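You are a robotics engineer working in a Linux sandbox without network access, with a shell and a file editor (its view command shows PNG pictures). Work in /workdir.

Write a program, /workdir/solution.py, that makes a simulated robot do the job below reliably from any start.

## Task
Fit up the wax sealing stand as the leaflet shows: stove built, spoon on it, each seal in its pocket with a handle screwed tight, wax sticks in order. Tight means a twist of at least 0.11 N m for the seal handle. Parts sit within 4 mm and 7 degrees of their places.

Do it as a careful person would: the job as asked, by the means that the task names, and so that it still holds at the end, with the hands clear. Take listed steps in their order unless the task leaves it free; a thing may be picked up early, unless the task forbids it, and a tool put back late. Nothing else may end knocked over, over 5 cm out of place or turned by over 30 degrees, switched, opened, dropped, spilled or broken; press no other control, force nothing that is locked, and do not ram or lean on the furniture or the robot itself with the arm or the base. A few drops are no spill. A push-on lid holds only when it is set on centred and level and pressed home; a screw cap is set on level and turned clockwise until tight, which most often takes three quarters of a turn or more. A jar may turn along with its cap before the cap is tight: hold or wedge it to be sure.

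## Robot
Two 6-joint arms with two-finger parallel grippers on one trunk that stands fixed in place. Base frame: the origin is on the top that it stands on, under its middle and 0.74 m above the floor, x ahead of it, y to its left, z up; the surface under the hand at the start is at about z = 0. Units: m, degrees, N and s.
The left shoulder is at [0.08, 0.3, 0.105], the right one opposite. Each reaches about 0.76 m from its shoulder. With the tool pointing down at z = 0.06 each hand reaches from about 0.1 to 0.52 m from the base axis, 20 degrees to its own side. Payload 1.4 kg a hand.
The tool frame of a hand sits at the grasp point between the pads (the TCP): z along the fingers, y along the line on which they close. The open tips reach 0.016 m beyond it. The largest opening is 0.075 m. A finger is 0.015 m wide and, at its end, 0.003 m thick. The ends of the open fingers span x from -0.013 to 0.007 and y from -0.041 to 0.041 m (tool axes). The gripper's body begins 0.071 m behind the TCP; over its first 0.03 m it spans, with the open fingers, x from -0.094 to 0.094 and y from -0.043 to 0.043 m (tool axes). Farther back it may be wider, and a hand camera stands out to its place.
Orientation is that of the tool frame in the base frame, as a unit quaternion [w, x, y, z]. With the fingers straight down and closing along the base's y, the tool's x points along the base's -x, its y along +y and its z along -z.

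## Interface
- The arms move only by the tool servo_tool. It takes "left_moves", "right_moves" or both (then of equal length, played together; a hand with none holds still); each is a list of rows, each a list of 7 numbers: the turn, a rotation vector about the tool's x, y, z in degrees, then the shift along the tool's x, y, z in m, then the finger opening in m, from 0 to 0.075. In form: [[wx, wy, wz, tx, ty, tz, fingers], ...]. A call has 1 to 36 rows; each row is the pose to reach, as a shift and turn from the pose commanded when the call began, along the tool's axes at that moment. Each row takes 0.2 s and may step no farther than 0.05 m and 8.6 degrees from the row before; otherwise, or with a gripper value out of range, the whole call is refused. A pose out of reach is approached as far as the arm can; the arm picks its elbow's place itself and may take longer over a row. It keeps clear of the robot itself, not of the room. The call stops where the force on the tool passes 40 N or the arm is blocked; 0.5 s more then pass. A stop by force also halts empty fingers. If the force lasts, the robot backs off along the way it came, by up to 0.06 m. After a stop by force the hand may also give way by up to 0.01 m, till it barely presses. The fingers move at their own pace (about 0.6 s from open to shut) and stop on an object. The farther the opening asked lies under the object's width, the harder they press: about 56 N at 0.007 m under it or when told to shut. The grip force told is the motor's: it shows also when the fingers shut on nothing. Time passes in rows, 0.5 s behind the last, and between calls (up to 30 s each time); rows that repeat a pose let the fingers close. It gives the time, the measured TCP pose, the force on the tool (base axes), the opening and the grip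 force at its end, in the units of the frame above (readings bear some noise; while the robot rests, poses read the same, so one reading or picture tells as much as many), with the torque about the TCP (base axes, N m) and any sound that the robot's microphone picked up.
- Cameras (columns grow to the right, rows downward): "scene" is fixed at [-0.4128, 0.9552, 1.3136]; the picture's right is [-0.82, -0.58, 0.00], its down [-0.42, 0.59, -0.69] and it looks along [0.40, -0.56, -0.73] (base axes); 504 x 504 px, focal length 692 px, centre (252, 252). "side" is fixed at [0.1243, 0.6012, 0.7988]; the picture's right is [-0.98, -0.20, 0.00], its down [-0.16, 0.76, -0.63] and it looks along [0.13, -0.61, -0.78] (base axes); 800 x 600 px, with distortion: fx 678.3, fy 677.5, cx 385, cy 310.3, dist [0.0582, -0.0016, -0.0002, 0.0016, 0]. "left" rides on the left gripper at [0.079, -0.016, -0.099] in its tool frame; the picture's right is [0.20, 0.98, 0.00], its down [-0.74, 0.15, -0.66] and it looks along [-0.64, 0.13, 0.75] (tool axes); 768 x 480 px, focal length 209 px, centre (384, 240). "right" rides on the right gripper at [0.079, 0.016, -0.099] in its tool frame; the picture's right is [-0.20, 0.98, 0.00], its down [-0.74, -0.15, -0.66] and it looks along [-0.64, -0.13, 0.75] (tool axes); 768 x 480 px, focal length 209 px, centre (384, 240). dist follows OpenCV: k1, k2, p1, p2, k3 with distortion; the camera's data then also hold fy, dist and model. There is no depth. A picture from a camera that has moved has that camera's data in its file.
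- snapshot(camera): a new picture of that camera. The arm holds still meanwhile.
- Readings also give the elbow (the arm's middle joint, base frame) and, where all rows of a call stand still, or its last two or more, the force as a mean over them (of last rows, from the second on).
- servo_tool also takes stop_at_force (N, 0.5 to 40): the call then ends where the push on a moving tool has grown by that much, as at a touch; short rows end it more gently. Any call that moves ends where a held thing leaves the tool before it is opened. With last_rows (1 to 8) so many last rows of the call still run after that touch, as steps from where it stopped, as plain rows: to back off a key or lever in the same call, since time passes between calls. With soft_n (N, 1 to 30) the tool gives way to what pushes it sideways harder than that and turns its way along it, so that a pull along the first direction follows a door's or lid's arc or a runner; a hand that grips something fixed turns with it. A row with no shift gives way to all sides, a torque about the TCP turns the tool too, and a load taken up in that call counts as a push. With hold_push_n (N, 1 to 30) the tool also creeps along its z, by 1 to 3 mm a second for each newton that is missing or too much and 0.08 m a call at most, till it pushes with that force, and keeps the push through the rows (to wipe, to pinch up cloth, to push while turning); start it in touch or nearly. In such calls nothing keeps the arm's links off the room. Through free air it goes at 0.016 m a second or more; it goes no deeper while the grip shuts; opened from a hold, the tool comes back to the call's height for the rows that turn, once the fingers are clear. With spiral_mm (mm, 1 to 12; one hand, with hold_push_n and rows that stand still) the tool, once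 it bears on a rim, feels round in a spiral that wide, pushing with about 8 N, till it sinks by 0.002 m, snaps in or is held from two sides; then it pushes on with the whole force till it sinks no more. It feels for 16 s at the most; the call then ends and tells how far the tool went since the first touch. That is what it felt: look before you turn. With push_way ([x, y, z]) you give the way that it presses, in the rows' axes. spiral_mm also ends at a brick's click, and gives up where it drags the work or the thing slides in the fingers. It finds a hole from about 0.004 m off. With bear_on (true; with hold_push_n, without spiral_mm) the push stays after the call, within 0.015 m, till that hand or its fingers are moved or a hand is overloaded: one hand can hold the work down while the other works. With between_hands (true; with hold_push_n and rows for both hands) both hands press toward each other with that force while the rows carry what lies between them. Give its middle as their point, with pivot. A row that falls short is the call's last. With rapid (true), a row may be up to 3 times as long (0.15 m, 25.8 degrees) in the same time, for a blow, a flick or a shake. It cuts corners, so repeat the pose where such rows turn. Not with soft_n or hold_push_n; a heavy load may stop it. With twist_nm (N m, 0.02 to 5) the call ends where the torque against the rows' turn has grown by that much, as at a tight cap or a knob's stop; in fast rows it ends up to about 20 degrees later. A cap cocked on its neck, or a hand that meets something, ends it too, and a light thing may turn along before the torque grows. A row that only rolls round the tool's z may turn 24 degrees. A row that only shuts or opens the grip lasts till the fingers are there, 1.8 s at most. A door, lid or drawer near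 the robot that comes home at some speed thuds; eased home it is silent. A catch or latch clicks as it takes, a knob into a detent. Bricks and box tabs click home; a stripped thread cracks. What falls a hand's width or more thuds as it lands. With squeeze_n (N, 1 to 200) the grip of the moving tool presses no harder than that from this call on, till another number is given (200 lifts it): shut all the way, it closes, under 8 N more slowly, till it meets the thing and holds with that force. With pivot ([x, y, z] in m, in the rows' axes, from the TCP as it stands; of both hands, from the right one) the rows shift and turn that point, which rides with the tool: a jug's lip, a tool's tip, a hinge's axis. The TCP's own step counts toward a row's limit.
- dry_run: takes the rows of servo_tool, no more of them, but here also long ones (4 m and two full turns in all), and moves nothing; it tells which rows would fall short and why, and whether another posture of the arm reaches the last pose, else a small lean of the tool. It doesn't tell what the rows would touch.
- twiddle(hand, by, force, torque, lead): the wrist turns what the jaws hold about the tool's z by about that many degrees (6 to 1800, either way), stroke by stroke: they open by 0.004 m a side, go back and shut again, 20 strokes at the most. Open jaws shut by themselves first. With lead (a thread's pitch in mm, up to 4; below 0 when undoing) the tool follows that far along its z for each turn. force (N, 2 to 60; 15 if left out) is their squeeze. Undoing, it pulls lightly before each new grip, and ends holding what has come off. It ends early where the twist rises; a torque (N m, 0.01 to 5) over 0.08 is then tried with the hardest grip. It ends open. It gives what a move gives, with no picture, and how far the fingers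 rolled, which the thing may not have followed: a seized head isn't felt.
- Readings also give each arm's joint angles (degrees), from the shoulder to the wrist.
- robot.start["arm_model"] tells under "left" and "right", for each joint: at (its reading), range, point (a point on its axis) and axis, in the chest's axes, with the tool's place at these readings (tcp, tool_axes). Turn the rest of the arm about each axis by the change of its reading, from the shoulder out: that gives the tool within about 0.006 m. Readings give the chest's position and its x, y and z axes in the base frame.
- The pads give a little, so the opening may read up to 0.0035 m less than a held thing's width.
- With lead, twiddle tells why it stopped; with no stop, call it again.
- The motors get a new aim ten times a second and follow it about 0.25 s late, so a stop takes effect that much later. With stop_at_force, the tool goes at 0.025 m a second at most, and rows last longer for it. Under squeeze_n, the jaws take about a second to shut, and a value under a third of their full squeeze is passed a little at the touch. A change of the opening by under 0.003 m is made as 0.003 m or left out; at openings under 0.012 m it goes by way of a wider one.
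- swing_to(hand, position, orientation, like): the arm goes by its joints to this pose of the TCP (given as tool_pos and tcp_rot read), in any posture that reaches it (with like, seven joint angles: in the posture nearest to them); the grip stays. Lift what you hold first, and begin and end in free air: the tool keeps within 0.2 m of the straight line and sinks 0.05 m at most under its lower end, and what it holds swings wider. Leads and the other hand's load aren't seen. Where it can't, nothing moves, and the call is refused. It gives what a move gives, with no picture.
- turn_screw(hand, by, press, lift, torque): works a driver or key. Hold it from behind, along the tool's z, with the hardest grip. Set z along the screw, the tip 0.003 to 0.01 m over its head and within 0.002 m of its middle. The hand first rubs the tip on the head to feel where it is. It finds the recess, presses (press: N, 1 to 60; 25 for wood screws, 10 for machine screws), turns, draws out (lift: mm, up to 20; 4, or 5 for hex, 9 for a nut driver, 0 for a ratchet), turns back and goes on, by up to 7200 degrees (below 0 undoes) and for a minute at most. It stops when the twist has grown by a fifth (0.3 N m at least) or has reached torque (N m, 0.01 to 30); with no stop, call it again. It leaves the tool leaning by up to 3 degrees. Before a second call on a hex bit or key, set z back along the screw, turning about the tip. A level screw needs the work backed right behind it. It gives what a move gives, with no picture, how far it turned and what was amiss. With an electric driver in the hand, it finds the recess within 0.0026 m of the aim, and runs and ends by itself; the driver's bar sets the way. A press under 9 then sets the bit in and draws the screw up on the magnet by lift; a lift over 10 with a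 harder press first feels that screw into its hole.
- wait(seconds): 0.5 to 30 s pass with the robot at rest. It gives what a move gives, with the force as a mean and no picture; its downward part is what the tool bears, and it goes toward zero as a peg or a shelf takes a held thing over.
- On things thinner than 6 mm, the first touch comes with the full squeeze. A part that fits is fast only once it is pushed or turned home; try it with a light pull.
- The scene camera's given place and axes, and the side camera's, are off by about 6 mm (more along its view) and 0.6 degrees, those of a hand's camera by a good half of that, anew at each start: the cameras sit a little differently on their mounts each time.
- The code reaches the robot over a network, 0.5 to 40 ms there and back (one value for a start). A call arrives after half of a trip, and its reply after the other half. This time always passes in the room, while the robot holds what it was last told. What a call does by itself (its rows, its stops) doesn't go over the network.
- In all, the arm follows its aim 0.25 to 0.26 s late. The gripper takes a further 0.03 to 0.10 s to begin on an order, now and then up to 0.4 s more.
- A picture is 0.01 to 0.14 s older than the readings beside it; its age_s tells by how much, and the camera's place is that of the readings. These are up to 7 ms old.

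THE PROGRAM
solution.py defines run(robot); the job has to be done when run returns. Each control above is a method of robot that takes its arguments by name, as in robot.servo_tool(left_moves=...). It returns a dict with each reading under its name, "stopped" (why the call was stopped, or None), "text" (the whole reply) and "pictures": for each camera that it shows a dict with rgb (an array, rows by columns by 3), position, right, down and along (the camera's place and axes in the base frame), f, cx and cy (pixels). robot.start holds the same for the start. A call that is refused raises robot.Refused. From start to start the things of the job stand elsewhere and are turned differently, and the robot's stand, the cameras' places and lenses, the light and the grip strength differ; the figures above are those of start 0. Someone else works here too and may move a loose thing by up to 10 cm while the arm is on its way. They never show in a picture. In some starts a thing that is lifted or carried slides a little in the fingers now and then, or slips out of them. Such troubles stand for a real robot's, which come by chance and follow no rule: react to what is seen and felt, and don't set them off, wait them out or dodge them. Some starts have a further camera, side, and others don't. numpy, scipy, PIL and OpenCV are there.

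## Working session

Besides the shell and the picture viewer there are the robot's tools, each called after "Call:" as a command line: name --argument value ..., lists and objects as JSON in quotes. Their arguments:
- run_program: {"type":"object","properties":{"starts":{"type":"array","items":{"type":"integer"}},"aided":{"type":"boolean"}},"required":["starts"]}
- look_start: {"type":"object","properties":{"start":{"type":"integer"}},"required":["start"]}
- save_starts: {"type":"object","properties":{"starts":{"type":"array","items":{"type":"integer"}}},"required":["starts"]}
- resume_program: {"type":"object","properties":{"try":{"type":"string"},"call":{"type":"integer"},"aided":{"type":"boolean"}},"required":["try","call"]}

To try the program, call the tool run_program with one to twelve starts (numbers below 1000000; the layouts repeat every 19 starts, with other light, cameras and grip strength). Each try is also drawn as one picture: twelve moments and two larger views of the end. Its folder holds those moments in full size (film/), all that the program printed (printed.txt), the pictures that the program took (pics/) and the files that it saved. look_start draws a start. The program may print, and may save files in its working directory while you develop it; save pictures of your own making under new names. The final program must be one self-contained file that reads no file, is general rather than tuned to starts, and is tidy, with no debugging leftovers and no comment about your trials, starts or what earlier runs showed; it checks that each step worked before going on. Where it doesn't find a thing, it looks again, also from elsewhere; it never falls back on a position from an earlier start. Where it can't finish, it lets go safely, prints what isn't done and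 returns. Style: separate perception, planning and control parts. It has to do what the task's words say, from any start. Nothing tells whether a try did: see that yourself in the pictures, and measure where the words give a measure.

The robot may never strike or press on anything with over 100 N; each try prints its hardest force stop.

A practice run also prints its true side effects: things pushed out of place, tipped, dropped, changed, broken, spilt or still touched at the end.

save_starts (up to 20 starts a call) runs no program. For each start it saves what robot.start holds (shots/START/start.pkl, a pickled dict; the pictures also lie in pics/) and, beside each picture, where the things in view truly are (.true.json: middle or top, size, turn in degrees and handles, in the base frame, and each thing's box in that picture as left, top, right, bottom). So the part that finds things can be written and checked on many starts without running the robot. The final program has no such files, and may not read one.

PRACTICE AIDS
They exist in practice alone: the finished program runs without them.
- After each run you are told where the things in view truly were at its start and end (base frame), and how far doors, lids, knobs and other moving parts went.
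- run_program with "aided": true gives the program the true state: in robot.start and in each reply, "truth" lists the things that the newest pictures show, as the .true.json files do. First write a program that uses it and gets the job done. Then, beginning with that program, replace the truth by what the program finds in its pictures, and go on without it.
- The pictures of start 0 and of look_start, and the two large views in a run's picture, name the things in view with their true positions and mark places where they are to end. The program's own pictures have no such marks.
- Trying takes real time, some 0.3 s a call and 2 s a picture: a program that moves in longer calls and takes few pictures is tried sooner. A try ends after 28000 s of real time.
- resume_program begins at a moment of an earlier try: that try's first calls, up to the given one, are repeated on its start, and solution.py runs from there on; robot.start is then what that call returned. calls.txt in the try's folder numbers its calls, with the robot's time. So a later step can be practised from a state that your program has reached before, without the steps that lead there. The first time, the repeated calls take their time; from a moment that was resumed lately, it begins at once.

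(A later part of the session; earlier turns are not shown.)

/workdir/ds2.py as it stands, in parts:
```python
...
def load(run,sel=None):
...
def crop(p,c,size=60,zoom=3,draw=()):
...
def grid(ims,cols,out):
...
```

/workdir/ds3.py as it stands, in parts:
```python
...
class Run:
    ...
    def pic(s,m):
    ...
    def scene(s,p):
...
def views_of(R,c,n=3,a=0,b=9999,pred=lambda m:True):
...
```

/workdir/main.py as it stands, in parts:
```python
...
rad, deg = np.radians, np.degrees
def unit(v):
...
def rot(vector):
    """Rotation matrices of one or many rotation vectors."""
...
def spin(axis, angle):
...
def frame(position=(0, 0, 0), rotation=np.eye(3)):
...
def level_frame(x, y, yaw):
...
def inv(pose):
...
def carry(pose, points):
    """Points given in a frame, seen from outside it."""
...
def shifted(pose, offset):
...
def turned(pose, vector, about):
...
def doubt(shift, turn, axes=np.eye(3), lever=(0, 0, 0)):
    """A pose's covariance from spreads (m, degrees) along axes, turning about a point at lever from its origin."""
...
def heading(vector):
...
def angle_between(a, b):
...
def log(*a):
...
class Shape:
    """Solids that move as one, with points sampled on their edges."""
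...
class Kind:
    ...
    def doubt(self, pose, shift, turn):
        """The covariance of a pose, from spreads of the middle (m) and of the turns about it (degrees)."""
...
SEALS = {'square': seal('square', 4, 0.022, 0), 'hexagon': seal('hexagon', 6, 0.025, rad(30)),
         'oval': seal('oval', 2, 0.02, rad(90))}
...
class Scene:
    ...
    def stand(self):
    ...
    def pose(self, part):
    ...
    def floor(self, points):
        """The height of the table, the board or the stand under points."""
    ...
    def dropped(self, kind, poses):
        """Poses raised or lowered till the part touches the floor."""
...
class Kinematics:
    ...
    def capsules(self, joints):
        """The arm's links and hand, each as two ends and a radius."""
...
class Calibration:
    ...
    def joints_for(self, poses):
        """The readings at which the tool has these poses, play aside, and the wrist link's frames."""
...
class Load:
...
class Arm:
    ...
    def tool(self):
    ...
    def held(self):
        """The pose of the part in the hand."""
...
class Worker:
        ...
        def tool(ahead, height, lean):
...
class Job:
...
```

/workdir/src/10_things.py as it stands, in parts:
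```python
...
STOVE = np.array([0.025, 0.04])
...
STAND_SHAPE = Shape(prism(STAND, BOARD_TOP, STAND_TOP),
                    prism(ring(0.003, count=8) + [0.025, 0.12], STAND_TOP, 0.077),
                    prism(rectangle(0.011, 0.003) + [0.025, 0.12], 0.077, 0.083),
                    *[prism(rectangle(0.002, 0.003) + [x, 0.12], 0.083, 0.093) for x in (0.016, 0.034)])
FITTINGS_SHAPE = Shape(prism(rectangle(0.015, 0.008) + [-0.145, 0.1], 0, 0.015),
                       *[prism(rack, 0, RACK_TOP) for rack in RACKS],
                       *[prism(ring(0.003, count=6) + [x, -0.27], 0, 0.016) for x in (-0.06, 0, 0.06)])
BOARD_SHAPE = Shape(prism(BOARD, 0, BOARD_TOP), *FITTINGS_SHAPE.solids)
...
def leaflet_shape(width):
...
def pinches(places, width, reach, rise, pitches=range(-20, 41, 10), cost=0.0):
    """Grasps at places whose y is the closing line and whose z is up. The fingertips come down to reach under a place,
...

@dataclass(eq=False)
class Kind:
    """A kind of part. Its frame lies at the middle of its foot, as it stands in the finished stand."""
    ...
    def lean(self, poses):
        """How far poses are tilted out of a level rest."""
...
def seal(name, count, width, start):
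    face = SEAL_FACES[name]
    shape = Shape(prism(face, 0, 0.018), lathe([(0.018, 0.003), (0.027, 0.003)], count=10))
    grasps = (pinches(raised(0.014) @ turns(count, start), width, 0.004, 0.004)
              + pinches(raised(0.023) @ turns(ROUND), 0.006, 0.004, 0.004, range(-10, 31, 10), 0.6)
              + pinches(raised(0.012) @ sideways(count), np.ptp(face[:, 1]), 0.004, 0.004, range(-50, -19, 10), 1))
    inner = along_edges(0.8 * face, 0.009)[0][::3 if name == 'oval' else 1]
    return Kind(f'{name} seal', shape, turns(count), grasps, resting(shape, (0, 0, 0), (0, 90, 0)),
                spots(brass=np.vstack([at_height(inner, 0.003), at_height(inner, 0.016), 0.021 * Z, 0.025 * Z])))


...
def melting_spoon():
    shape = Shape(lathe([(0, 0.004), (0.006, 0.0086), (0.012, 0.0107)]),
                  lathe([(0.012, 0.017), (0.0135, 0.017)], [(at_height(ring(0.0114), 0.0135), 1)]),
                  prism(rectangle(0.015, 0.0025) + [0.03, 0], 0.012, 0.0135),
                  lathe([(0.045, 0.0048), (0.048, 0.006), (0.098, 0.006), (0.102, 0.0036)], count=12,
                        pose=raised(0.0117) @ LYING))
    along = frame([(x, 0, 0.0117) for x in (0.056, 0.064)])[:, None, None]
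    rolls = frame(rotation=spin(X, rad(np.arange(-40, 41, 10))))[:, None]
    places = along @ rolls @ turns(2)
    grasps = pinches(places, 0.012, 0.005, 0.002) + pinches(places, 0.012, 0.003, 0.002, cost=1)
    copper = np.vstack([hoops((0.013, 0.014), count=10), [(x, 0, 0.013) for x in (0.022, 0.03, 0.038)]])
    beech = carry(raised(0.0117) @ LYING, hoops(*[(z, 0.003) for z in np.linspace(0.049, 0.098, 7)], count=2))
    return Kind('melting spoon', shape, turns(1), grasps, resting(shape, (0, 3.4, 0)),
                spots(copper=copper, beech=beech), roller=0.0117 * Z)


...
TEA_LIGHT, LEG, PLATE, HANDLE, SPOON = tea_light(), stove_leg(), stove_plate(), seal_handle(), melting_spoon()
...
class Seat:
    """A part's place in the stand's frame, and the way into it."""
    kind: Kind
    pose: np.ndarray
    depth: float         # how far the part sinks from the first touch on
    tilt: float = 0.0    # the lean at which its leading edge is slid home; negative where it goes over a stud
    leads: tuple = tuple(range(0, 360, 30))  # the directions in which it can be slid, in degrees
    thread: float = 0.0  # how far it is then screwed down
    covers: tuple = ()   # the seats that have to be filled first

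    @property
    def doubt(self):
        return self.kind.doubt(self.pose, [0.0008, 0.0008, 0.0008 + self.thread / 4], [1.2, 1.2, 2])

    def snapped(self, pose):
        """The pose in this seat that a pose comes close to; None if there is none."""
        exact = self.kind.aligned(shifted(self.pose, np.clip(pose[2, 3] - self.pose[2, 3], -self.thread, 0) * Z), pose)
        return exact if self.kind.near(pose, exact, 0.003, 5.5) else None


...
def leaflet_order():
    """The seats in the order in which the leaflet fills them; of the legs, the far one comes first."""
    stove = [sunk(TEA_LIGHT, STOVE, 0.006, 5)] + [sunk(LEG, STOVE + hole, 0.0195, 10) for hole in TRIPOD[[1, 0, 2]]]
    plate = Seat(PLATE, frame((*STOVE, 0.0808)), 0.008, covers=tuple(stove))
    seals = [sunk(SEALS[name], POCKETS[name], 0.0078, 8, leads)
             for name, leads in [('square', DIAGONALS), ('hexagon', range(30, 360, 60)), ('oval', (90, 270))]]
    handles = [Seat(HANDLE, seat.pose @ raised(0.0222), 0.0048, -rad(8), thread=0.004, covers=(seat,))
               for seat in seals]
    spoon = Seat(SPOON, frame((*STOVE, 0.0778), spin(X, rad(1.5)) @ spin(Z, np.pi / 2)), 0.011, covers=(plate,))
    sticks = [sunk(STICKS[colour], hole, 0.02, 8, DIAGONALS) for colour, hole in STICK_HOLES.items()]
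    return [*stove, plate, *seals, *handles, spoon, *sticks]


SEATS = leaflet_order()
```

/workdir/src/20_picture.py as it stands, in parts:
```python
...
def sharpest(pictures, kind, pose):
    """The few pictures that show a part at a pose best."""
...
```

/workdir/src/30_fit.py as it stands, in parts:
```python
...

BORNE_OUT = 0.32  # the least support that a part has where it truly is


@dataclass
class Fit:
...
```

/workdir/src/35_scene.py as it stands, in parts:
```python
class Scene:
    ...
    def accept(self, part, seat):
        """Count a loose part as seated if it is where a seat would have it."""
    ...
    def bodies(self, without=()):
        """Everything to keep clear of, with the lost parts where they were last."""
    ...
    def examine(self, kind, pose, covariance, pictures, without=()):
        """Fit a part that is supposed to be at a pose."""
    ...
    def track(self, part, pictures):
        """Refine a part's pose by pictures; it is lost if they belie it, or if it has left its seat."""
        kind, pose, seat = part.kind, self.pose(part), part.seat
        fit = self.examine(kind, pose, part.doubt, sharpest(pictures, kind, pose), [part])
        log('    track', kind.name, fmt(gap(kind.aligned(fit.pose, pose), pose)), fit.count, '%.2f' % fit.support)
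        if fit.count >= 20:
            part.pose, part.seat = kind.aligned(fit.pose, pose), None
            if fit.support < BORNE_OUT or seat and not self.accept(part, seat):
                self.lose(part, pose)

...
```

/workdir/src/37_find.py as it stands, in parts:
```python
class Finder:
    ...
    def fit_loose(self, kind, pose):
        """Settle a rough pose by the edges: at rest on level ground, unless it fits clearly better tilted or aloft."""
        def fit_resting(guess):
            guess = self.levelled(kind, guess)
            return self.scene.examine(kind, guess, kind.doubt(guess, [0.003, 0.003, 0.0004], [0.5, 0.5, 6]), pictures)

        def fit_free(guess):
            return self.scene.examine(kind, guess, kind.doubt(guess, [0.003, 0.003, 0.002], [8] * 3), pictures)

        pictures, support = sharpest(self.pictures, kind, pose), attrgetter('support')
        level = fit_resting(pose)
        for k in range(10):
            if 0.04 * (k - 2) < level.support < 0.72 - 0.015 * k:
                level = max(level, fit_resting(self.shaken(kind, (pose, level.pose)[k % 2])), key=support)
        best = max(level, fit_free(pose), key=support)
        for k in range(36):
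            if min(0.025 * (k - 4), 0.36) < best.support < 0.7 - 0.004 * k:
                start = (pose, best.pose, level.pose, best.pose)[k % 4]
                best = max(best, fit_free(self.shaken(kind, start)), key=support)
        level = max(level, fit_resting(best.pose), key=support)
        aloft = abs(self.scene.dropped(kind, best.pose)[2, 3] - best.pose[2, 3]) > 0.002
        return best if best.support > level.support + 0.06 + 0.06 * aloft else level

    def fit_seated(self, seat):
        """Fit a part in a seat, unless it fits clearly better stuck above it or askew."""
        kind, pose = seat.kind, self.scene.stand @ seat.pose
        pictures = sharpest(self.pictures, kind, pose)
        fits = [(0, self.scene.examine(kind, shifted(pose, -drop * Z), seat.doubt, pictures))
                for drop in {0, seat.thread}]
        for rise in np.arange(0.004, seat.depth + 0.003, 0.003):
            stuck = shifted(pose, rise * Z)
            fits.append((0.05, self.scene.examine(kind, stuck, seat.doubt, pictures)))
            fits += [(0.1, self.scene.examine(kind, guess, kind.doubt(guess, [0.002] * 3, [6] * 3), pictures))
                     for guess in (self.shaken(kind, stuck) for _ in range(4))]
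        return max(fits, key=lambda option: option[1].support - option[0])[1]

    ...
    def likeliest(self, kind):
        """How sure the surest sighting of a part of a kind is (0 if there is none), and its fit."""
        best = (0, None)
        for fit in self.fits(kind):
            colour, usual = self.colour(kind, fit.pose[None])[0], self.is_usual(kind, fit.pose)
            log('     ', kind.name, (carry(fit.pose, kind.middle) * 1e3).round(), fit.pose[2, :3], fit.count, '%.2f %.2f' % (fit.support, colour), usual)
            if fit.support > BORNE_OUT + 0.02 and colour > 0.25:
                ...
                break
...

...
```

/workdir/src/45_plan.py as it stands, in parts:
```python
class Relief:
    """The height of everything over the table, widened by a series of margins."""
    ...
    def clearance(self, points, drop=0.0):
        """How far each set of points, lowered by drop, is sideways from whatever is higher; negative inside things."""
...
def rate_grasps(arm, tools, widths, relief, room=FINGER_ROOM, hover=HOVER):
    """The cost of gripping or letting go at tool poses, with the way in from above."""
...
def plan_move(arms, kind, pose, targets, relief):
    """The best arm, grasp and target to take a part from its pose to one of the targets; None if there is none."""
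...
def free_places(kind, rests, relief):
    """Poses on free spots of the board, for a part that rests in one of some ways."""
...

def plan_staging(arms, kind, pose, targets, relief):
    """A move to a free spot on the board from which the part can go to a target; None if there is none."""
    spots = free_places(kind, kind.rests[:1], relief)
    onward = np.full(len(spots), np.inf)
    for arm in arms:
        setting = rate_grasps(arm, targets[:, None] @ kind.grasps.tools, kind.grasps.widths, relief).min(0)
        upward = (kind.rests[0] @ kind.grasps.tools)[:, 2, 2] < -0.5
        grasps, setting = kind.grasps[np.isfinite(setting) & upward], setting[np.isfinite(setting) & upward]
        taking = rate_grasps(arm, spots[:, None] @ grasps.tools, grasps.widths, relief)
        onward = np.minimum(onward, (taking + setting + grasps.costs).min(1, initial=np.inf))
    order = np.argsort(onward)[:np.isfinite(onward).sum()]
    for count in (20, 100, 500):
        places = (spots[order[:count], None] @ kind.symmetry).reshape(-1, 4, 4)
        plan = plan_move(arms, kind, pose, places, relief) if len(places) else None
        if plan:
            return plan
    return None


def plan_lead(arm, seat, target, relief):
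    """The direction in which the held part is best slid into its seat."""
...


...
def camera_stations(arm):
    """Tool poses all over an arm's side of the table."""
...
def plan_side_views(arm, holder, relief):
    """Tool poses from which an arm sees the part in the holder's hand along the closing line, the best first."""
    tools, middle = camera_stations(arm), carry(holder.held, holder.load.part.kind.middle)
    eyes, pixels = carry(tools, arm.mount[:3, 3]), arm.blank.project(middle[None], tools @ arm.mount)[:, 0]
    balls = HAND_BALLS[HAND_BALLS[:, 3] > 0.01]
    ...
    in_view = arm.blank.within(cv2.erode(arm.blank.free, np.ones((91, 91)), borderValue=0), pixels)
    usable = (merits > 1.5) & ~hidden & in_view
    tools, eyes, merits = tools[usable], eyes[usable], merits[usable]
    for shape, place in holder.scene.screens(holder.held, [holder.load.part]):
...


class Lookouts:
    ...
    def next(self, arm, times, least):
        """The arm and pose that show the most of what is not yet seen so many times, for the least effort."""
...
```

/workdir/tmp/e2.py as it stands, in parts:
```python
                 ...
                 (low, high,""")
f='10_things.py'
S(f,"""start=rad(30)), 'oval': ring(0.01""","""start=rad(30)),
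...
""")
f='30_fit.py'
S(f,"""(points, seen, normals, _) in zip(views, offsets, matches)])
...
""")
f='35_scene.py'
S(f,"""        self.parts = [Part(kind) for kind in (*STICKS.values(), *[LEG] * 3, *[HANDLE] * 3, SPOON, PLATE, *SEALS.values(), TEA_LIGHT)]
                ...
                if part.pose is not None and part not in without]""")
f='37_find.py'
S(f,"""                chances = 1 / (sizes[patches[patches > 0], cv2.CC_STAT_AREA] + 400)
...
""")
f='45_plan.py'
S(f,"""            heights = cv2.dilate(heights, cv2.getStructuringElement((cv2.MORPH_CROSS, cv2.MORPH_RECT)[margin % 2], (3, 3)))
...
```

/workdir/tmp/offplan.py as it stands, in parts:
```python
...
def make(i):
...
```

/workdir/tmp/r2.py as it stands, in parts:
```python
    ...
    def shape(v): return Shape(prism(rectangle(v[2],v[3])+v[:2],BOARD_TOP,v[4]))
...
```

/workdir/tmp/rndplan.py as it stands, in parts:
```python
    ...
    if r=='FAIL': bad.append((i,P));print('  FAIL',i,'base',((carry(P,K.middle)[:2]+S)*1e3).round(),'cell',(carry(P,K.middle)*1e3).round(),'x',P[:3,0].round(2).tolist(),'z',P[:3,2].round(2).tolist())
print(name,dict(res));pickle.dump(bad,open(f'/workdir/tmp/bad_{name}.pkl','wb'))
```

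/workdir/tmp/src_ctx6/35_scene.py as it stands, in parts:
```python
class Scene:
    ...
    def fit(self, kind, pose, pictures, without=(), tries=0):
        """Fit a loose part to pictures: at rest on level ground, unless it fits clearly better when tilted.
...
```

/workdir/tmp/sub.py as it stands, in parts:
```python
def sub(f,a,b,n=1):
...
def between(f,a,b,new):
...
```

```bash
cd /workdir && cp -r src tmp/src_ctx9 && cat tmp/sub.py && V=1 ./py tmp/seatchk2.py 022_start35 022_start32 022_start43 022_start38| cut -c1-150 | grep -B0 -A1 -E "^022|^$" | head -30;  V=1 ./py tmp/seatchk2.py 022_start35 | head -1; sed -n 1,149p src/00_head.py
```

```text
def sub(f,a,b,n=1):
    f='/workdir/src/'+f if not f.startswith('/') else f
    s=open(f).read();assert s.count(a)>=1,(f,a);open(f,'w').write(s.replace(a,b,n))
def between(f,a,b,new):
    f='/workdir/src/'+f;s=open(f).read();i=s.index(a);j=s.index(b,i) if b else len(s);open(f,'w').write(s[:i]+new+s[j:])
022_start35 release 2 0.67 ['0.57/-29', '0.62/-14', '0.66/14', '0.56/28'] False False 4s
      melting spoon [24. 83. 87.] [ 0. -0.  1.] 473 0.79 0.24 True
--
022_start35 inspect 6 0.79 ['0.47/-31', '0.67/-7', '0.74/3', '0.35/30'] False False 13s
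      melting spoon [24. 83. 88.] [ 0. -0.  1.] 352 0.69 0.03 True
--
022_start32 release 2 0.69 ['0.35/-28', '0.51/-11', '0.54/7', '0.27/29'] False False 5s
      melting spoon [24. 83. 88.] [ 0. -0.  1.] 342 0.77 0.55 True
022_start32 inspect 5 0.77 ['0.50/-30', '0.75/-5', '0.72/5', '0.50/28'] -0.4 0.4 0.1 | 0.1 -0.1 -0.5 True 7s
      melting spoon [22. 84. 88.] [ 0. -0.  1.] 282 0.61 0.21 True
--
022_start43 release 2 0.61 ['0.45/-30', '0.58/-14', '0.62/13', '0.41/30'] False False 5s
      melting spoon [22. 83. 88.] [ 0. -0.  1.] 574 0.71 0.54 True
022_start43 inspect 5 0.71 ['0.56/-31', '0.64/-10', '0.60/6', '0.34/26'] -0.2 0.2 -0.4 | 0.3 -0.4 0.3 True 7s
      melting spoon [23. 85. 92.] [-0.  -0.1  1. ] 273 0.50 0.25 False
--
022_start38 release 2 0.40 ['0.40/-31', '0.46/-14', '0.45/16', '0.48/31'] -1.4 1.7 6.6 | -3.7 -6.1 -0.7 False 5s
      melting spoon [25. 83. 88.] [ 0. -0.  1.] 445 0.37 0.29 True
--
022_start38 inspect 5 0.37 ['0.31/-30', '0.41/-16', '0.51/21', '0.30/32'] -8.9 -0.5 6.9 | -3.9 26.9 -1.6 False 11s
      melting spoon [24. 83. 87.] [ 0. -0.  1.] 272 0.67 -0.01 True
"""Fit up the wax sealing stand as its leaflet shows.

All poses are 4x4 matrices in the cell frame: the origin lies on the table under the middle of the stand, x points
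away from the robot, z up. Every hand-camera picture is located in that frame from the stand's edges and the board's
grid, which also calibrates the arms.

Parts of this file: geometry, the things of the job, perception, planning, control, the job's steps.
"""
import itertools
import re
from collections import Counter
from dataclasses import dataclass
from functools import cached_property
from operator import attrgetter, itemgetter

import cv2
import numpy as np
from scipy.linalg import block_diag
from scipy.spatial.transform import Rotation

# ======================================================================================================== geometry

X, Y, Z = np.eye(3)
rad, deg = np.radians, np.degrees


def unit(v):
    return v / (np.linalg.norm(v, axis=-1, keepdims=True) + 1e-12)


def wrap(angle, period=2 * np.pi):
    return (angle + period / 2) % period - period / 2


def rot(vector):
    """Rotation matrices of one or many rotation vectors."""
    vector = np.asarray(vector, float)
    if vector.ndim == 1:
        return cv2.Rodrigues(vector)[0]
    angle, cross = np.linalg.norm(vector, axis=-1)[..., None, None], np.cross(np.eye(3), unit(vector)[..., None, :])
    return np.eye(3) + np.sin(angle) * cross + (1 - np.cos(angle)) * cross @ cross


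def spin(axis, angle):
    return rot(np.multiply.outer(angle, axis))


def rotvec(matrix):
    return Rotation.from_matrix(matrix).as_rotvec()


def frame(position=(0, 0, 0), rotation=np.eye(3)):
    position, rotation = np.asarray(position, float), np.asarray(rotation, float)
    pose = np.zeros(np.broadcast_shapes(position.shape[:-1], rotation.shape[:-2]) + (4, 4))
    pose[..., :3, :3], pose[..., :3, 3], pose[..., 3, 3] = rotation, position, 1
    return pose


def level_frame(x, y, yaw):
    return frame((x, y, 0), spin(Z, yaw))


def inv(pose):
    return np.linalg.inv(pose)


def carry(pose, points):
    """Points given in a frame, seen from outside it."""
    origin = pose[..., None, :3, 3] if np.ndim(points) > 1 else pose[..., :3, 3]
    return np.asarray(points) @ np.swapaxes(pose[..., :3, :3], -1, -2) + origin


def shifted(pose, offset):
    return frame(pose[..., :3, 3] + offset, pose[..., :3, :3])


def turned(pose, vector, about):
    return frame(about, rot(vector)) @ frame(-np.asarray(about)) @ pose


def nudged(pose, step):
    """The pose shifted by step[:3] and turned about its own origin by step[3:], both in outer axes."""
    return frame(pose[..., :3, 3] + step[:3], rot(step[3:]) @ pose[..., :3, :3])


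def gap(pose, origin):
    """The step that nudges origin to pose."""
    return np.r_[pose[:3, 3] - origin[:3, 3], rotvec(pose[:3, :3] @ origin[:3, :3].T)]


def doubt(shift, turn, axes=np.eye(3), lever=(0, 0, 0)):
    """A pose's covariance from spreads (m, degrees) along axes, turning about a point at lever from its origin."""
    turns = axes * rad(turn)
    root = np.block([[axes * shift, np.cross(lever, turns.T).T], [np.zeros((3, 3)), turns]])
    return root @ root.T


def tool_pose(position, yaw=0.0, pitch=0.0, lean=0.0):
    """Fingers down; pitch swings them outward along the yaw direction, lean swings them sideways."""
    return frame(position, spin(Z, yaw) @ spin(X, lean) @ spin(Y, -np.asarray(pitch)) @ np.diag([-1.0, 1, -1]))


def heading(vector):
    return np.arctan2(vector[..., 1], vector[..., 0])


def angle_between(a, b):
    return np.arccos(np.clip(np.sum(unit(a) * unit(b), axis=-1), -1, 1))


def turn_between(a, b):
    """The rotation vector that takes one direction to another by the shortest way."""
    return unit(np.cross(a, b)) * angle_between(a, b)


def off_line(points, start, end):
    """How far points are from the line between two ends."""
    way = end - start
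    shares = np.sum((points - start) * way, -1, keepdims=True) / np.sum(way * way, -1, keepdims=True)
    return np.linalg.norm(points - start - shares.clip(0, 1) * way, axis=-1)


def ring(a, b=None, count=24, start=0.0):
    """Corners of a polygon on an ellipse, anticlockwise."""
    t = start + np.arange(count) * 2 * np.pi / count
    return np.c_[a * np.cos(t), (b or a) * np.sin(t)]


def rectangle(a, b=None):
    return np.array([[1, 1], [-1, 1], [-1, -1], [1, -1]]) * [a, b or a]


def at_height(corners, z):
    return np.c_[corners, np.full(len(corners), z)]


def along_edges(corners, step, closed=True, margin=0.0):
    """Points on a polyline's edges, about a step apart, and the directions there."""
    corners = np.asarray(corners, float)
    points, directions = [], []
    for a, b in zip(corners, np.roll(corners, -1, 0) if closed else corners[1:]):
        direction = unit(b - a)
        a, b = a + margin * direction, b - margin * direction
        count = max(1, round(np.linalg.norm(b - a) / step))
        points.append(a + np.outer((np.arange(count) + 0.5) / count, b - a))
        directions.append(np.tile(direction, (count, 1)))
    return np.vstack(points), np.vstack(directions)

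Traceback (most recent call last):
  File "/workdir/tmp/seatchk2.py", line 22, in <module>
    print(d.split('/')[-1],name,len(P),'%.2f'%f0.support,o,part.pose is not None and main.fmt(gap(part.pose,T)),sc.accept(part,seat),'%.0fs'%(time.time()-t0),flush=True)
    ~~~~~^^^^^^^^^^^^^^^^^^^^^^^^^^^^^^^^^^^^^^^^^^^^^^^^^^^^^^^^^^^^^^^^^^^^^^^^^^^^^^^^^^^^^^^^^^^^^^^^^^^^^^^^^^^^^^^^^^^^^^^^^^^^^^^^^^^^^^^^^^^^^^^^^^^^^^^^^^^^^^^^
BrokenPipeError: [Errno 32] Broken pipe
Exception ignored on flushing sys.stdout:
BrokenPipeError: [Errno 32] Broken pipe
```

```bash
cd /workdir && cat > tmp/e1.py <<'EOF'
from sub import *
sub('30_fit.py','''BORNE_OUT = 0.32  # the least support that a part has where it truly is


''','')
sub('10_things.py','''@dataclass(eq=False)
class Seat:''','''BORNE_OUT = 0.32  # the least share of its edges that pictures show of a part where it truly is


@dataclass(eq=False)
class Seat:''')
sub('10_things.py','''    covers: tuple = ()   # the seats that have to be filled first
''','''    covers: tuple = ()   # the seats that have to be filled first
    borne_out: float = BORNE_OUT  # higher where a part that is stuck askew looks much as if it sat right
''')
sub('10_things.py','''    spoon = Seat(SPOON, frame((*STOVE, 0.0778), spin(X, rad(1.5)) @ spin(Z, np.pi / 2)), 0.011, covers=(plate,))
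''','''    spoon = Seat(SPOON, frame((*STOVE, 0.0778), spin(X, rad(1.5)) @ spin(Z, np.pi / 2)), 0.011, covers=(plate,),
                 borne_out=0.5)
''')
sub('10_things.py','''pinches(places, 0.012, 0.003, 0.002, cost=1)
''','''pinches(places, 0.012, 0.003, 0.002, cost=1)
    grasps.costs += 0.7 * (grasps.tools[:, 0, 0] > 0)  # the fingers hide the bowl from the camera
''')
sub('35_scene.py','''            if fit.support < BORNE_OUT or seat and not self.accept(part, seat):''',
'''            if fit.support < (seat.borne_out if seat else BORNE_OUT) or seat and not self.accept(part, seat):''')
sub('37_find.py','''                for drop in {0, seat.thread}]
''','''                for drop in {0, seat.thread}]
        fits = [(0, fit) for _, fit in fits if fit.support > seat.borne_out]
''')
sub('37_find.py','''        fits = [(0, self.scene.examine(kind, shifted(pose, -drop * Z), seat.doubt, pictures))
                for drop in {0, seat.thread}]
        fits = [(0, fit) for _, fit in fits if fit.support > seat.borne_out]
''','''        fits = [self.scene.examine(kind, shifted(pose, -drop * Z), seat.doubt, pictures) for drop in {0, seat.thread}]
        fits = [(0, fit) for fit in fits if fit.support > seat.borne_out]
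''')
sub('37_find.py','''            log('     ', kind.name''','''            seated = any(seat.snapped(inv(self.scene.stand) @ fit.pose) is not None
                         for seat in SEATS if seat.kind is kind)
            colour += 0.4 * (seated and fit.support > 0.55)  # little of it shows against the parts beneath
            log('     ', kind.name''')
sub('45_plan.py','''    tools, middle = camera_stations(arm), carry(holder.held, holder.load.part.kind.middle)
''','''    kind = holder.load.part.kind
    tools, middle = camera_stations(arm), carry(holder.held, kind.middle / 2)
''')
sub('45_plan.py','''    usable = (merits > 1.5) & ~hidden & in_view
''','''    # Seen edge-on, a roll one way looks like a roll the other way.
    edge_on = (kind.roller is not None) & (unit(eyes - middle) @ holder.held[:3, 2] < 0.3)
    usable = (merits > 1.5) & ~hidden & ~edge_on & in_view
''')
EOF
cd tmp && ../py e1.py && cd .. && ./build.sh && cat > tmp/sideview.py <<'EOF'
from ds3 import *
import offplan
main.log=lambda *a:0
for run in sys.argv[2:]:
  for d in sorted(glob.glob('/workdir/runs/'+run)):
    R=Run(d.split('/')[-1]);M=R.M;out=[]
    class r: start=R.L[0][2]
    job=Job(r);sc=job.scene;W=job.worker
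    for a in W.arms:
        a.calibration.state[:2]=a.kinematics.base-R.S[:2];a.joints=a.kinematics.parked
        a.blank=R.pic(next(m for m in M if m['side']==a.side));a.mount=a.blank.mount
    sc.robot=frame([-R.S[0],-R.S[1],0]);sc.leaflet=leaflet_shape(.435),frame([0,.002,0]);sc.unseen=[]
    for n,seat in enumerate(SEATS):
        ms=[m for m in M if m['load'] and m['load'][0]==seat.kind.name and np.linalg.norm((m['tool']@m['load'][1]-seat.pose)[:2,3])<.012]
        part=next(p for p in sc.parts if p.kind is seat.kind and not p.seat)
        if ms and (sys.argv[1] in seat.kind.name or sys.argv[1]=='all'):
            m=ms[0];arm=next(a for a in W.arms if a.side==m['side']);other=next(a for a in W.arms if a is not arm)
            arm.joints=arm.calibration.joints_for(m['tool'])[0];arm.load=Load(part,m['load'][1],m['load'][1],.01)
            other.kinematics.other=arm.kinematics.capsules(arm.joints);part.pose=arm.held
            T=plan_side_views(other,arm,Relief(sc.bodies()))
            if len(T):
                e=carry(T[0],other.mount[:3,3])-carry(arm.held,seat.kind.middle/2)
                out.append('%s%s:%d(%.0f,%.0f,%.2f)'%(seat.kind.name.split()[-1][:3],arm.side[0],len(T),np.linalg.norm(e)*1e3,deg(np.arcsin(unit(e)[2])),abs(unit(e)@arm.tool[:3,1])))
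            else: out.append(seat.kind.name.split()[-1][:3]+arm.side[0]+':NONE')
            arm.joints=arm.kinematics.parked;arm.load=None
        part.pose,part.seat=seat.pose,seat
    print(d.split('/')[-1],' '.join(out),flush=True)
EOF
./py tmp/sideview.py spoon '022*' '021*' '020*'
```

```text
022_start32 spor:47(238,25,0.85)
022_start35 spol:50(201,18,0.60)
022_start36 spol:49(256,23,0.91)
022_start38 spol:46(242,21,0.84)
022_start39 spol:39(188,23,0.70)
022_start41 spol:100(170,31,0.76)
022_start43 spol:105(218,27,0.88)
022_start46 spol:52(257,20,0.86)
021_start26 spol:62(184,29,0.79)
021_start32 
021_start34 spor:47(224,20,0.78)
021_start88 spol:45(246,23,0.82)
020_start49 spol:80(201,22,0.83)
020_start50 spol:16(271,22,0.71)
020_start71 spor:16(299,18,0.72)
020_start75 spol:62(180,30,0.79)
```

```bash
cd /workdir && ./py tmp/sideview.py all '022*' '021*' ; grep -n "WITNESS 1" runs/02*/my.txt | cut -c1-200; grep -c WITNESS runs/02*/my.txt
```

```text
022_start32 ligl:173(253,24,0.89) legl:183(241,23,0.89) legl:141(227,22,0.94) legl:145(209,27,0.91) plar:116(266,17,0.96) sear:248(204,28,0.90) sear:256(239,32,0.91) sear:132(249,19,0.85) hanr:205(226,17,0.95) hanr:85(207,33,0.78) hanr:185(200,19,0.88) spor:47(238,25,0.85) stil:119(235,19,0.90) stil:33(217,22,0.82) stil:38(162,31,0.73)
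022_start35 ligl:219(232,22,0.90) legl:236(226,26,0.91) legl:201(236,26,0.88) legl:185(195,27,0.81) plar:93(216,29,0.83) sear:237(226,29,0.87) sear:251(219,26,0.90) sear:183(214,23,0.92) hanr:128(214,22,0.69) hanr:220(171,39,0.74) hanr:192(196,24,0.90) spol:50(201,18,0.60) stil:156(261,26,0.91) stil:161(247,20,0.92) stil:49(199,10,0.84)
022_start36 ligl:206(231,23,0.91) legl:215(219,25,0.92) legl:192(230,23,0.90) legl:182(212,21,0.88) plal:90(281,12,0.97) sear:210(218,36,0.80) sear:232(236,35,0.86) sear:215(217,26,0.95) hanr:179(206,21,0.92) hanr:23(285,22,0.67) hanr:94(240,25,0.91) spol:49(256,23,0.91) stil:152(258,25,0.91) stil:153(256,19,0.88) stil:42(196,10,0.85)
022_start38 ligl:193(258,24,0.92) legl:205(222,25,0.92) legl:181(232,25,0.89) legl:185(192,25,0.94) plal:92(285,13,0.97) sear:231(223,29,0.88) sear:226(215,26,0.84) sear:221(198,29,0.90) hanr:20(310,19,0.78) hanr:221(171,40,0.73) hanr:179(196,23,0.91) spol:46(242,21,0.84) stil:146(261,26,0.91) stil:143(242,20,0.91) stil:121(228,22,0.85)
022_start39 ligl:194(262,24,0.90) legl:198(220,30,0.86) legl:200(183,35,0.90) legl:161(249,23,0.84) plal:93(219,14,0.82) sear:252(265,29,0.91) sear:190(213,28,0.80) hanr:214(231,26,0.91) hanr:208(181,23,0.90) spol:39(188,23,0.70) stil:159(260,25,0.89) stil:153(274,17,0.92) stil:121(239,19,0.88)
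022_start41 ligl:247(238,24,0.90) legl:251(215,32,0.90) legl:223(239,24,0.88) legl:213(249,23,0.88) plar:106(258,23,0.87) sear:213(272,30,0.89) sear:205(276,24,0.87) sear:189(288,18,0.96) hanr:121(203,31,0.72) hanr:81(252,16,0.91) hanr:202(168,35,0.78) spol:100(170,31,0.76) stil:146(227,20,0.84) stil:118(274,27,0.89) stil:96(220,19,0.91)
022_start43 ligl:214(244,25,0.89) legl:233(246,20,0.94) legl:230(218,24,0.90) legl:225(243,29,0.91) plar:216(196,26,0.90) sear:231(289,26,0.92) sear:253(280,23,0.88) sear:217(288,18,0.96) hanr:137(280,20,0.88) hanr:225(273,17,0.90) hanr:215(208,22,0.90) spol:105(218,27,0.88) stil:157(229,21,0.84) stil:122(276,27,0.89) stil:113(221,20,0.91)
022_start46 ligl:268(245,25,0.90) legl:240(231,24,0.86) legl:240(243,25,0.87) legl:225(233,20,0.94) plal:121(216,21,0.79) sear:229(257,24,0.85) sear:237(268,25,0.87) sear:173(211,29,0.79) hanr:11(350,11,0.60) hanr:2(428,19,0.66) hanr:55(293,22,0.91) spol:52(257,20,0.86) stil:190(265,25,0.89) stil:194(275,18,0.97) stil:161(241,20,0.86)
021_start26 ligl:261(242,24,0.91) legl:250(237,25,0.85) legl:240(194,31,0.84) legl:239(235,21,0.94) plal:125(193,27,0.72) sear:237(226,24,0.91) sear:237(243,33,0.84) sear:168(193,31,0.86) hanr:178(230,25,0.89) hanr:209(246,18,0.94) hanr:9(300,21,0.80) spol:62(184,29,0.79) stil:186(232,20,0.92) stil:191(274,18,0.97) stil:156(243,19,0.86)
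021_start32 
021_start34 ligl:224(240,25,0.89) legl:237(241,20,0.98) legl:196(214,24,0.86) legl:209(207,26,0.86) plar:125(262,24,0.85) sear:239(262,20,0.86) sear:251(279,23,0.88) sear:140(287,18,0.87) hanr:135(204,31,0.73) hanr:144(300,20,0.90) hanr:221(207,22,0.91) spor:47(224,20,0.78) stil:139(230,22,0.84) stil:112(277,27,0.89) stil:100(199,20,0.72)
021_start88 ligr:181(196,17,0.95) legl:211(243,21,0.91) legr:171(227,22,0.88) legl:191(208,22,0.94) plar:102(194,16,0.89) sear:224(242,24,0.92) sear:197(260,31,0.88) sear:153(229,28,0.82) hanr:92(241,28,0.79) hanr:137(248,26,0.86) hanr:139(247,16,0.97) spol:45(246,23,0.82) stil:42(192,11,0.87) stil:29(234,22,0.87) stil:29(182,29,0.81)
runs/022_start46/my.txt:247:   WITNESS 1 [  78.   18. -100.] -3.4 -0.1 -5.5 | 0.0 -5.7 0.0 53 0.34 0.51 T(-2 1 -1 t13/8)
runs/022_start46/my.txt:253:   WITNESS 1 [  78.   18. -100.] 3.7 -0.0 5.0 | 0.0 5.5 0.0 38 0.25 0.50 T(0 0 0 t2/3)
runs/020_start49/my.txt:4
runs/020_start50/my.txt:1
runs/020_start71/my.txt:3
runs/020_start75/my.txt:5
runs/021_start26/my.txt:6
runs/021_start32/my.txt:0
runs/021_start34/my.txt:3
runs/021_start88/my.txt:4
runs/022_start32/my.txt:3
runs/022_start35/my.txt:3
runs/022_start36/my.txt:8
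runs/022_start38/my.txt:5
runs/022_start39/my.txt:5
runs/022_start41/my.txt:7
runs/022_start43/my.txt:3
runs/022_start46/my.txt:6
```

```bash
cd /workdir && cat ds2.py | head -40; cat > tmp/ls1.py <<'EOF'
from ds3 import *
R=Run('022_start39');c=np.array([.085,-.14,.02]);k=SEALS['square']
P=views_of(R,c,6,197,240)
ims=[]
for yaw in (-59,):
  T=frame(c,spin(Z,rad(yaw))@spin(Y,np.pi/2))@frame(-k.middle)
  ims+=[crop(p,c,25,5) for p in P]
  ims+=[crop(p,c,25,5,draw=[(k.shape,T,(0,255,0))]) for p in P]
cv2.imwrite('tmp/a.png',grid(ims,6))
sc=R.scene(P[0])
for yaw in range(-59,300,90):
  T=frame(c,spin(Z,rad(yaw))@spin(Y,np.pi/2))@frame(-k.middle)
  f=sc.examine(k,T,k.doubt(T,[.003,.003,.0004],[.5,.5,6]),sharpest(P,k,T));print(yaw,f.support,f.count,carry(f.pose,k.middle)*1e3)
EOF
./py tmp/ls1.py
```

```text
import sys,pickle,glob,json
sys.path.insert(0,'/workdir')
from main import *
import main
main.log=lambda *a:print(*a)
def load(run,sel=None):
    d=glob.glob(f'/workdir/runs/{run}*')[0];L=pickle.load(open(d+'/log.pkl','rb'));M=pickle.load(open(d+'/pics.pkl','rb'))
    files=[f for f in sorted(glob.glob(d+'/pics/*.png'),key=lambda f:int(f.split('/')[-1].split('_')[0])) if '/000_' not in f]
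    snaps=[i for i,l in enumerate(L) if l[0]=='snapshot'];assert len(files)==len(snaps),(len(files),len(snaps));F=dict(zip(snaps,files));P=[]
    for n,m in enumerate(M):
        if sel is not None and n not in sel: continue
        data=dict(L[m['call']][2]['pictures'][m['side']]);data['rgb']=cv2.imread(F[m['call']])[...,::-1]
        p=Picture(data,m['mount'],m['opening']);p.pose,p.located,p.meta,p.file,p.n=m['pose'],m['located'],m,F[m['call']],n;P.append(p)
    T={}
    for n,k,r in L:
        for t in r.get('truth',[]): T.setdefault((t['name'],)+tuple(np.round(np.array(t['centre'][:2])/.01)),t)
    S=[np.array(t['centre'])*[1,1,0] for t in T.values() if t['name']=='sealing stand']
    return P,[dict(t,centre=np.array(t['centre'])-S[0]) for t in T.values()] if S else []
RUNS=['017_start%d'%i for i in (22,24,27,28,29,31,33,37)]
def crop(p,c,size=60,zoom=3,draw=()):
    u=p.project(np.array([c]))[0];A=np.array([[zoom,0,size*zoom/2-zoom*u[0]],[0,zoom,size*zoom/2-zoom*u[1]]])
    im=cv2.warpAffine(np.clip(p.rgb,0,255).astype(np.uint8)[...,::-1].copy(),A,(int(size*zoom),)*2,flags=cv2.INTER_CUBIC)
    for shape,pose,col in draw:
        pts,_=shape.outline(carry(inv(pose),p.pose[:3,3]))
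        for q in p.project(carry(pose,pts))@A[:,:2].T+A[:,2]: cv2.circle(im,tuple(np.round(q).astype(int)),0,col,-1)
    return im
def grid(ims,cols,out):
    ims=list(ims)+[0*ims[0]]*(-len(ims)%cols);cv2.imwrite(out,np.vstack([np.hstack(ims[i:i+cols]) for i in range(0,len(ims),cols)]))
KINDS={k.name:k for k in [TEA_LIGHT,PLATE,HANDLE,SPOON,LEG,*SEALS.values(),*STICKS.values()]}
def gt(): return {**pickle.load(open('/workdir/tmp/gt0.pkl','rb')),**pickle.load(open('/workdir/tmp/gt1.pkl','rb'))}Traceback (most recent call last):
  File "/workdir/tmp/ls1.py", line 9, in <module>
    cv2.imwrite('tmp/a.png',grid(ims,6))
                            ~~~~^^^^^^^
TypeError: grid() missing 1 required positional argument: 'out'
```

```bash
cd /workdir && sed -i "s#cv2.imwrite('tmp/a.png',grid(ims,6))#grid(ims,6,'tmp/a.png')#; s/25,5/50,4/g" tmp/ls1.py && ./py tmp/ls1.py
```

```text
-59 0.26750419769444783 182 [  82.6 -141.2   20. ]
31 0.83165638337046 177 [  84.8 -140.    20.1]
121 0.4279588222512493 243 [  81.5 -139.2   20. ]
211 0.22751616770968164 270 [  83.3 -140.9   20. ]
```

View /workdir/tmp/a.png

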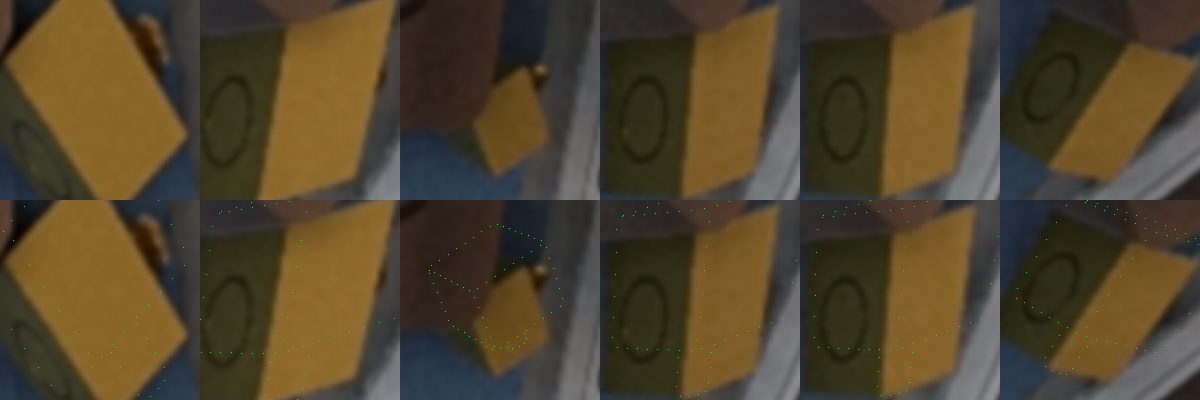

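```bash
cd /workdir && cat > tmp/e2.py <<'EOF'
from sub import *
sub('37_find.py','''        level = fit_resting(pose)
''','''        level = fit_resting(pose)
        if 0.2 < level.support < 0.6:  # a block looks much the same from each side
            bulk = carry(level.pose, kind.spots[:, :3].mean(0))
            guesses = [turned(level.pose, turn * Z, bulk) for turn in rad([90, 180, 270])]
            level = max(level, *map(fit_resting, guesses), key=support)
''')
sub('10_things.py','''0.004, 0.004, range(-50, -19, 10), 1))''','''0.004, 0.004, range(-50, 51, 10), 1))''')
between('45_plan.py','def plan_staging','def plan_lead','''def plan_staging(arms, kind, pose, targets, relief):
    """A move to a free spot on the board from which the part can go to a target, or else to such a spot;
    None if there is none."""
    for rest in kind.rests:
        spots = free_places(kind, rest, relief)
        onward, upward = np.full(len(spots), np.inf), kind.grasps[(rest @ kind.grasps.tools)[:, 2, 2] < -0.5]
        for arm in arms:
            setting = rate_grasps(arm, targets[:, None] @ upward.tools, upward.widths, relief).min(0)
            grasps, setting = upward[np.isfinite(setting)], setting[np.isfinite(setting)]
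            taking = rate_grasps(arm, spots[:, None] @ grasps.tools, grasps.widths, relief)
            onward = np.minimum(onward, (taking + setting + grasps.costs).min(1, initial=np.inf))
        places = spots[np.argsort(onward)[:np.isfinite(onward).sum()], None] @ kind.symmetry
        for count in (20, 100, 500) if len(places) else ():
            if plan := plan_move(arms, kind, pose, places[:count].reshape(-1, 4, 4), relief):
                return plan
        targets = np.concatenate([targets, *places[:500:10]])
    return None


''')
EOF
cd tmp && ../py e2.py && cd .. && ./build.sh && cat > tmp/rnddrop.py <<'EOF'
from xp import *
import offplan,collections,time
main.log=lambda *a:0
rng=np.random.default_rng(int(sys.argv[2]));name=sys.argv[1];N=int(sys.argv[3])
def settle(sc,K,P,COM):
    for s in (8,4,2,1,.5):
        for _ in range(3):
            v=rng.normal(size=(60,3))*rad([s,s,0]);v[0]=0;c=carry(P,COM)
            Q=frame(c,rot(v))@frame(-c)@P;C=carry(Q,K.shape.corners)
            Q=shifted(Q,(sc.floor(C)-C[...,2]).max(-1)[:,None]*Z);P=Q[carry(Q,COM)[:,2].argmin()]
    return P
res=collections.Counter();bad=[]
for n in range(N):
    t0=time.time()
    i=rng.choice([0,1,3,6,10,12]);job=offplan.make(i);sc=job.scene;S=-sc.robot[:2,3]
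    seat=rng.choice([s for s in SEATS if s.kind.name.endswith(name)]);K=seat.kind
    for s in SEATS[:SEATS.index(seat)]:
        q=next((p for p in sc.parts if p.kind is s.kind and not p.seat),None)
        if q: q.pose,q.seat=s.pose,s
    part=next((p for p in sc.parts if p.kind is K and p.pose is not None and not p.seat),None)
    if not part: continue
    a,b=part.pose[:2,3],seat.pose[:2,3]
    rl=Relief([b for b in sc.bodies([part]) if b[0] not in (BOARD_SHAPE,STAND_SHAPE)]+[(FITTINGS_SHAPE,np.eye(4)),(Shape(*STAND_SHAPE.solids[1:]),np.eye(4))])
    while True:
        xy=a+(b-a)*rng.uniform(0,.8)+rng.normal(size=2)*.025
        P=level_frame(*xy,rng.uniform(0,7))@K.rests[-1 if name=='seal' else 0];P=settle(sc,K,sc.dropped(K,P),K.spots[:,:3].mean(0))
        C=carry(P,K.shape.points)
        if rl.clearance(C*[1,1,0]+.001*Z)>=.001 and K.lean(P)<rad(15) and (C[:,2]>sc.floor(C)-.001).all(): break
    part.pose=P;tg,rl=sc.stand@seat.pose@K.symmetry,Relief(sc.bodies([part]));r=''
    for stagings in range(3):
        d=plan_move(job.worker.arms,K,part.pose,tg,rl);dc=d.cost if d else np.inf
        s=plan_staging(job.worker.arms,K,part.pose,tg,rl) if dc>6 and stagings<2 else None
        if not s or s.cost+2>=dc: break
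        r+='S%s%.1f(t%.0f) '%(s.arm.side[0],s.cost,deg(angle_between(s.target[:3,2],Z)));part.pose=s.target
    r+='D%s%.1f(%.0f)'%(d.arm.side[0],d.cost,deg(angle_between((d.target@d.grasp)[:3,2],-Z))) if d else 'FAIL'
    res['FAIL' if not d else stagings]+=1
    if not d: bad.append((i,P))
    print(K.name,i,'cell',(carry(P,K.middle)*1e3).round(),'axis %.0f'%deg(heading(P[:3,2])),r,'%.0fs'%(time.time()-t0),flush=True)
print(name,dict(res));pickle.dump(bad,open(f'/workdir/tmp/bad_{name}.pkl','wb'))
EOF
(timeout 550 ./py tmp/rnddrop.py seal 1 30 > tmp/o1.txt 2>&1 &) ; timeout 550 ./py tmp/rnddrop.py leg 2 30 > tmp/o2.txt 2>&1; sleep 5; cat tmp/o1.txt tmp/o2.txt
```

```text
hexagon seal 3 cell [  13. -117.   52.] axis 125 Sr2.0(t90) Sr3.8(t0) Dr1.3(30) 7s
square seal 3 cell [  41. -192.   20.] axis 69 Sr2.4(t90) Sl4.5(t0) Dr1.4(30) 6s
oval seal 10 cell [ -91. -114.   19.] axis 69 FAIL 4s
hexagon seal 3 cell [ -4. -32.  52.] axis -156 Sr3.1(t0) Dr1.3(30) 3s
oval seal 1 cell [ -37. -120.   49.] axis 22 Sr2.3(t90) Sl3.6(t0) Dr1.3(30) 7s
hexagon seal 1 cell [ 35. -69.  52.] axis 81 Sr2.8(t90) Sl7.2(t0) Dr1.4(30) 7s
oval seal 6 cell [ -65. -175.   19.] axis 32 Sr1.9(t90) Sl4.7(t0) Dr1.1(30) 6s
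square seal 6 cell [ 81. -19.  20.] axis 107 FAIL 3s
hexagon seal 3 cell [-48. -35.  52.] axis 18 Sr2.2(t90) Sl3.2(t0) Dr1.6(30) 7s
oval seal 10 cell [ -44. -119.   49.] axis -82 Sr3.8(t0) Dr1.2(30) 3s
oval seal 1 cell [-111. -198.   19.] axis -2 Sr3.1(t90) Sl3.6(t0) Dr1.3(30) 7s
square seal 0 cell [  -1. -111.   50.] axis 25 Sr2.1(t90) Sr6.6(t0) Dr1.3(30) 8s
oval seal 6 cell [ -27. -128.   49.] axis 123 Sr1.8(t90) Sr3.7(t0) Dr1.1(20) 7s
oval seal 6 cell [ -87. -141.   19.] axis -175 Sr1.4(t90) Sr3.6(t0) Dr1.1(20) 6s
square seal 0 cell [-10. -96.  50.] axis 6 Sr2.1(t90) Sr6.6(t0) Dr1.3(30) 8s
oval seal 3 cell [-143. -148.   19.] axis -84 Sr1.6(t90) Sr5.5(t0) Dr1.2(20) 5s
oval seal 10 cell [-110. -101.   19.] axis 39 Sr2.0(t90) Sl3.9(t0) Dr1.2(30) 7s
square seal 12 cell [   4. -100.   50.] axis 122 Sr1.9(t90) Sr3.9(t0) Dr1.2(30) 8s
square seal 10 cell [ -95. -208.   20.] axis 12 Sr1.9(t90) Sr4.6(t0) Dr1.4(30) 6s
oval seal 10 cell [ -91. -103.   19.] axis -77 FAIL 3s
oval seal 0 cell [ -58. -129.   49.] axis -77 Sr3.8(t0) Dr1.1(30) 4s
hexagon seal 6 cell [  92. -163.   22.] axis 93 Sr2.2(t90) Sr5.3(t0) Dr1.2(30) 7s
hexagon seal 3 cell [-52. -60.  52.] axis 0 Sr2.2(t90) Sl3.2(t0) Dr1.6(30) 7s
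stove leg 12 cell [-22. 104.  43.] axis -119 FAIL 7s
stove leg 0 cell [ 9. 85. 43.] axis 23 Sl3.9(t90) Dl2.9(60) 1s
stove leg 10 cell [ 32. 101.  43.] axis -24 FAIL 5s
stove leg 6 cell [ 80. 141.  13.] axis 128 FAIL 7s
stove leg 10 cell [35. 86. 43.] axis -24 FAIL 4s
stove leg 6 cell [16. 94. 43.] axis -148 Dl3.3(60) 0s
stove leg 0 cell [ 67. 172.  13.] axis 5 FAIL 7s
stove leg 6 cell [-11.  77.  43.] axis -13 Sr3.7(t90) Dr2.9(60) 1s
stove leg 3 cell [-15.  99.  43.] axis -89 Sl4.3(t90) Dl3.5(50) 1s
stove leg 1 cell [33. 79. 43.] axis 2 FAIL 5s
stove leg 0 cell [24. 97. 43.] axis -172 FAIL 9s
stove leg 10 cell [-20.  96.  43.] axis 171 Dr4.1(60) 0s
stove leg 12 cell [-4. 40. 43.] axis 68 FAIL 7s
stove leg 10 cell [ 5. 97. 43.] axis -17 Sr6.7(t90) Dr2.7(60) 1s
stove leg 1 cell [41. 77. 43.] axis 7 FAIL 6s
stove leg 10 cell [ 37. 157.  13.] axis -27 FAIL 6s
stove leg 10 cell [ 44. 146.  13.] axis -175 FAIL 6s
stove leg 0 cell [33. 82. 43.] axis 164 Dr5.6(60) 0s
stove leg 6 cell [11. 86. 43.] axis 41 Sl3.2(t90) Dl3.0(60) 1s
stove leg 0 cell [ -7. 160.  13.] axis -149 FAIL 7s
stove leg 0 cell [ 20. 146.  13.] axis -4 FAIL 8s
stove leg 1 cell [15. 81. 43.] axis -14 Sr8.1(t90) Dr3.1(60) 1s
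stove leg 6 cell [ 54. 230.  13.] axis 20 FAIL 6s
stove leg 10 cell [  2. 108.  43.] axis -26 FAIL 6s
stove leg 3 cell [ 35. 231.  13.] axis -0 FAIL 6s
stove leg 10 cell [-44. 172.  13.] axis 21 FAIL 5s
stove leg 0 cell [13. 95. 43.] axis 6 FAIL 8s
stove leg 10 cell [-19. 163.  13.] axis 7 FAIL 6s
stove leg 12 cell [ -2. 163.  13.] axis 165 Sr3.8(t90) Dr2.6(60) 1s
stove leg 3 cell [17. 80. 43.] axis -1 FAIL 6s
leg {'FAIL': 20, 1: 7, 0: 3}
```

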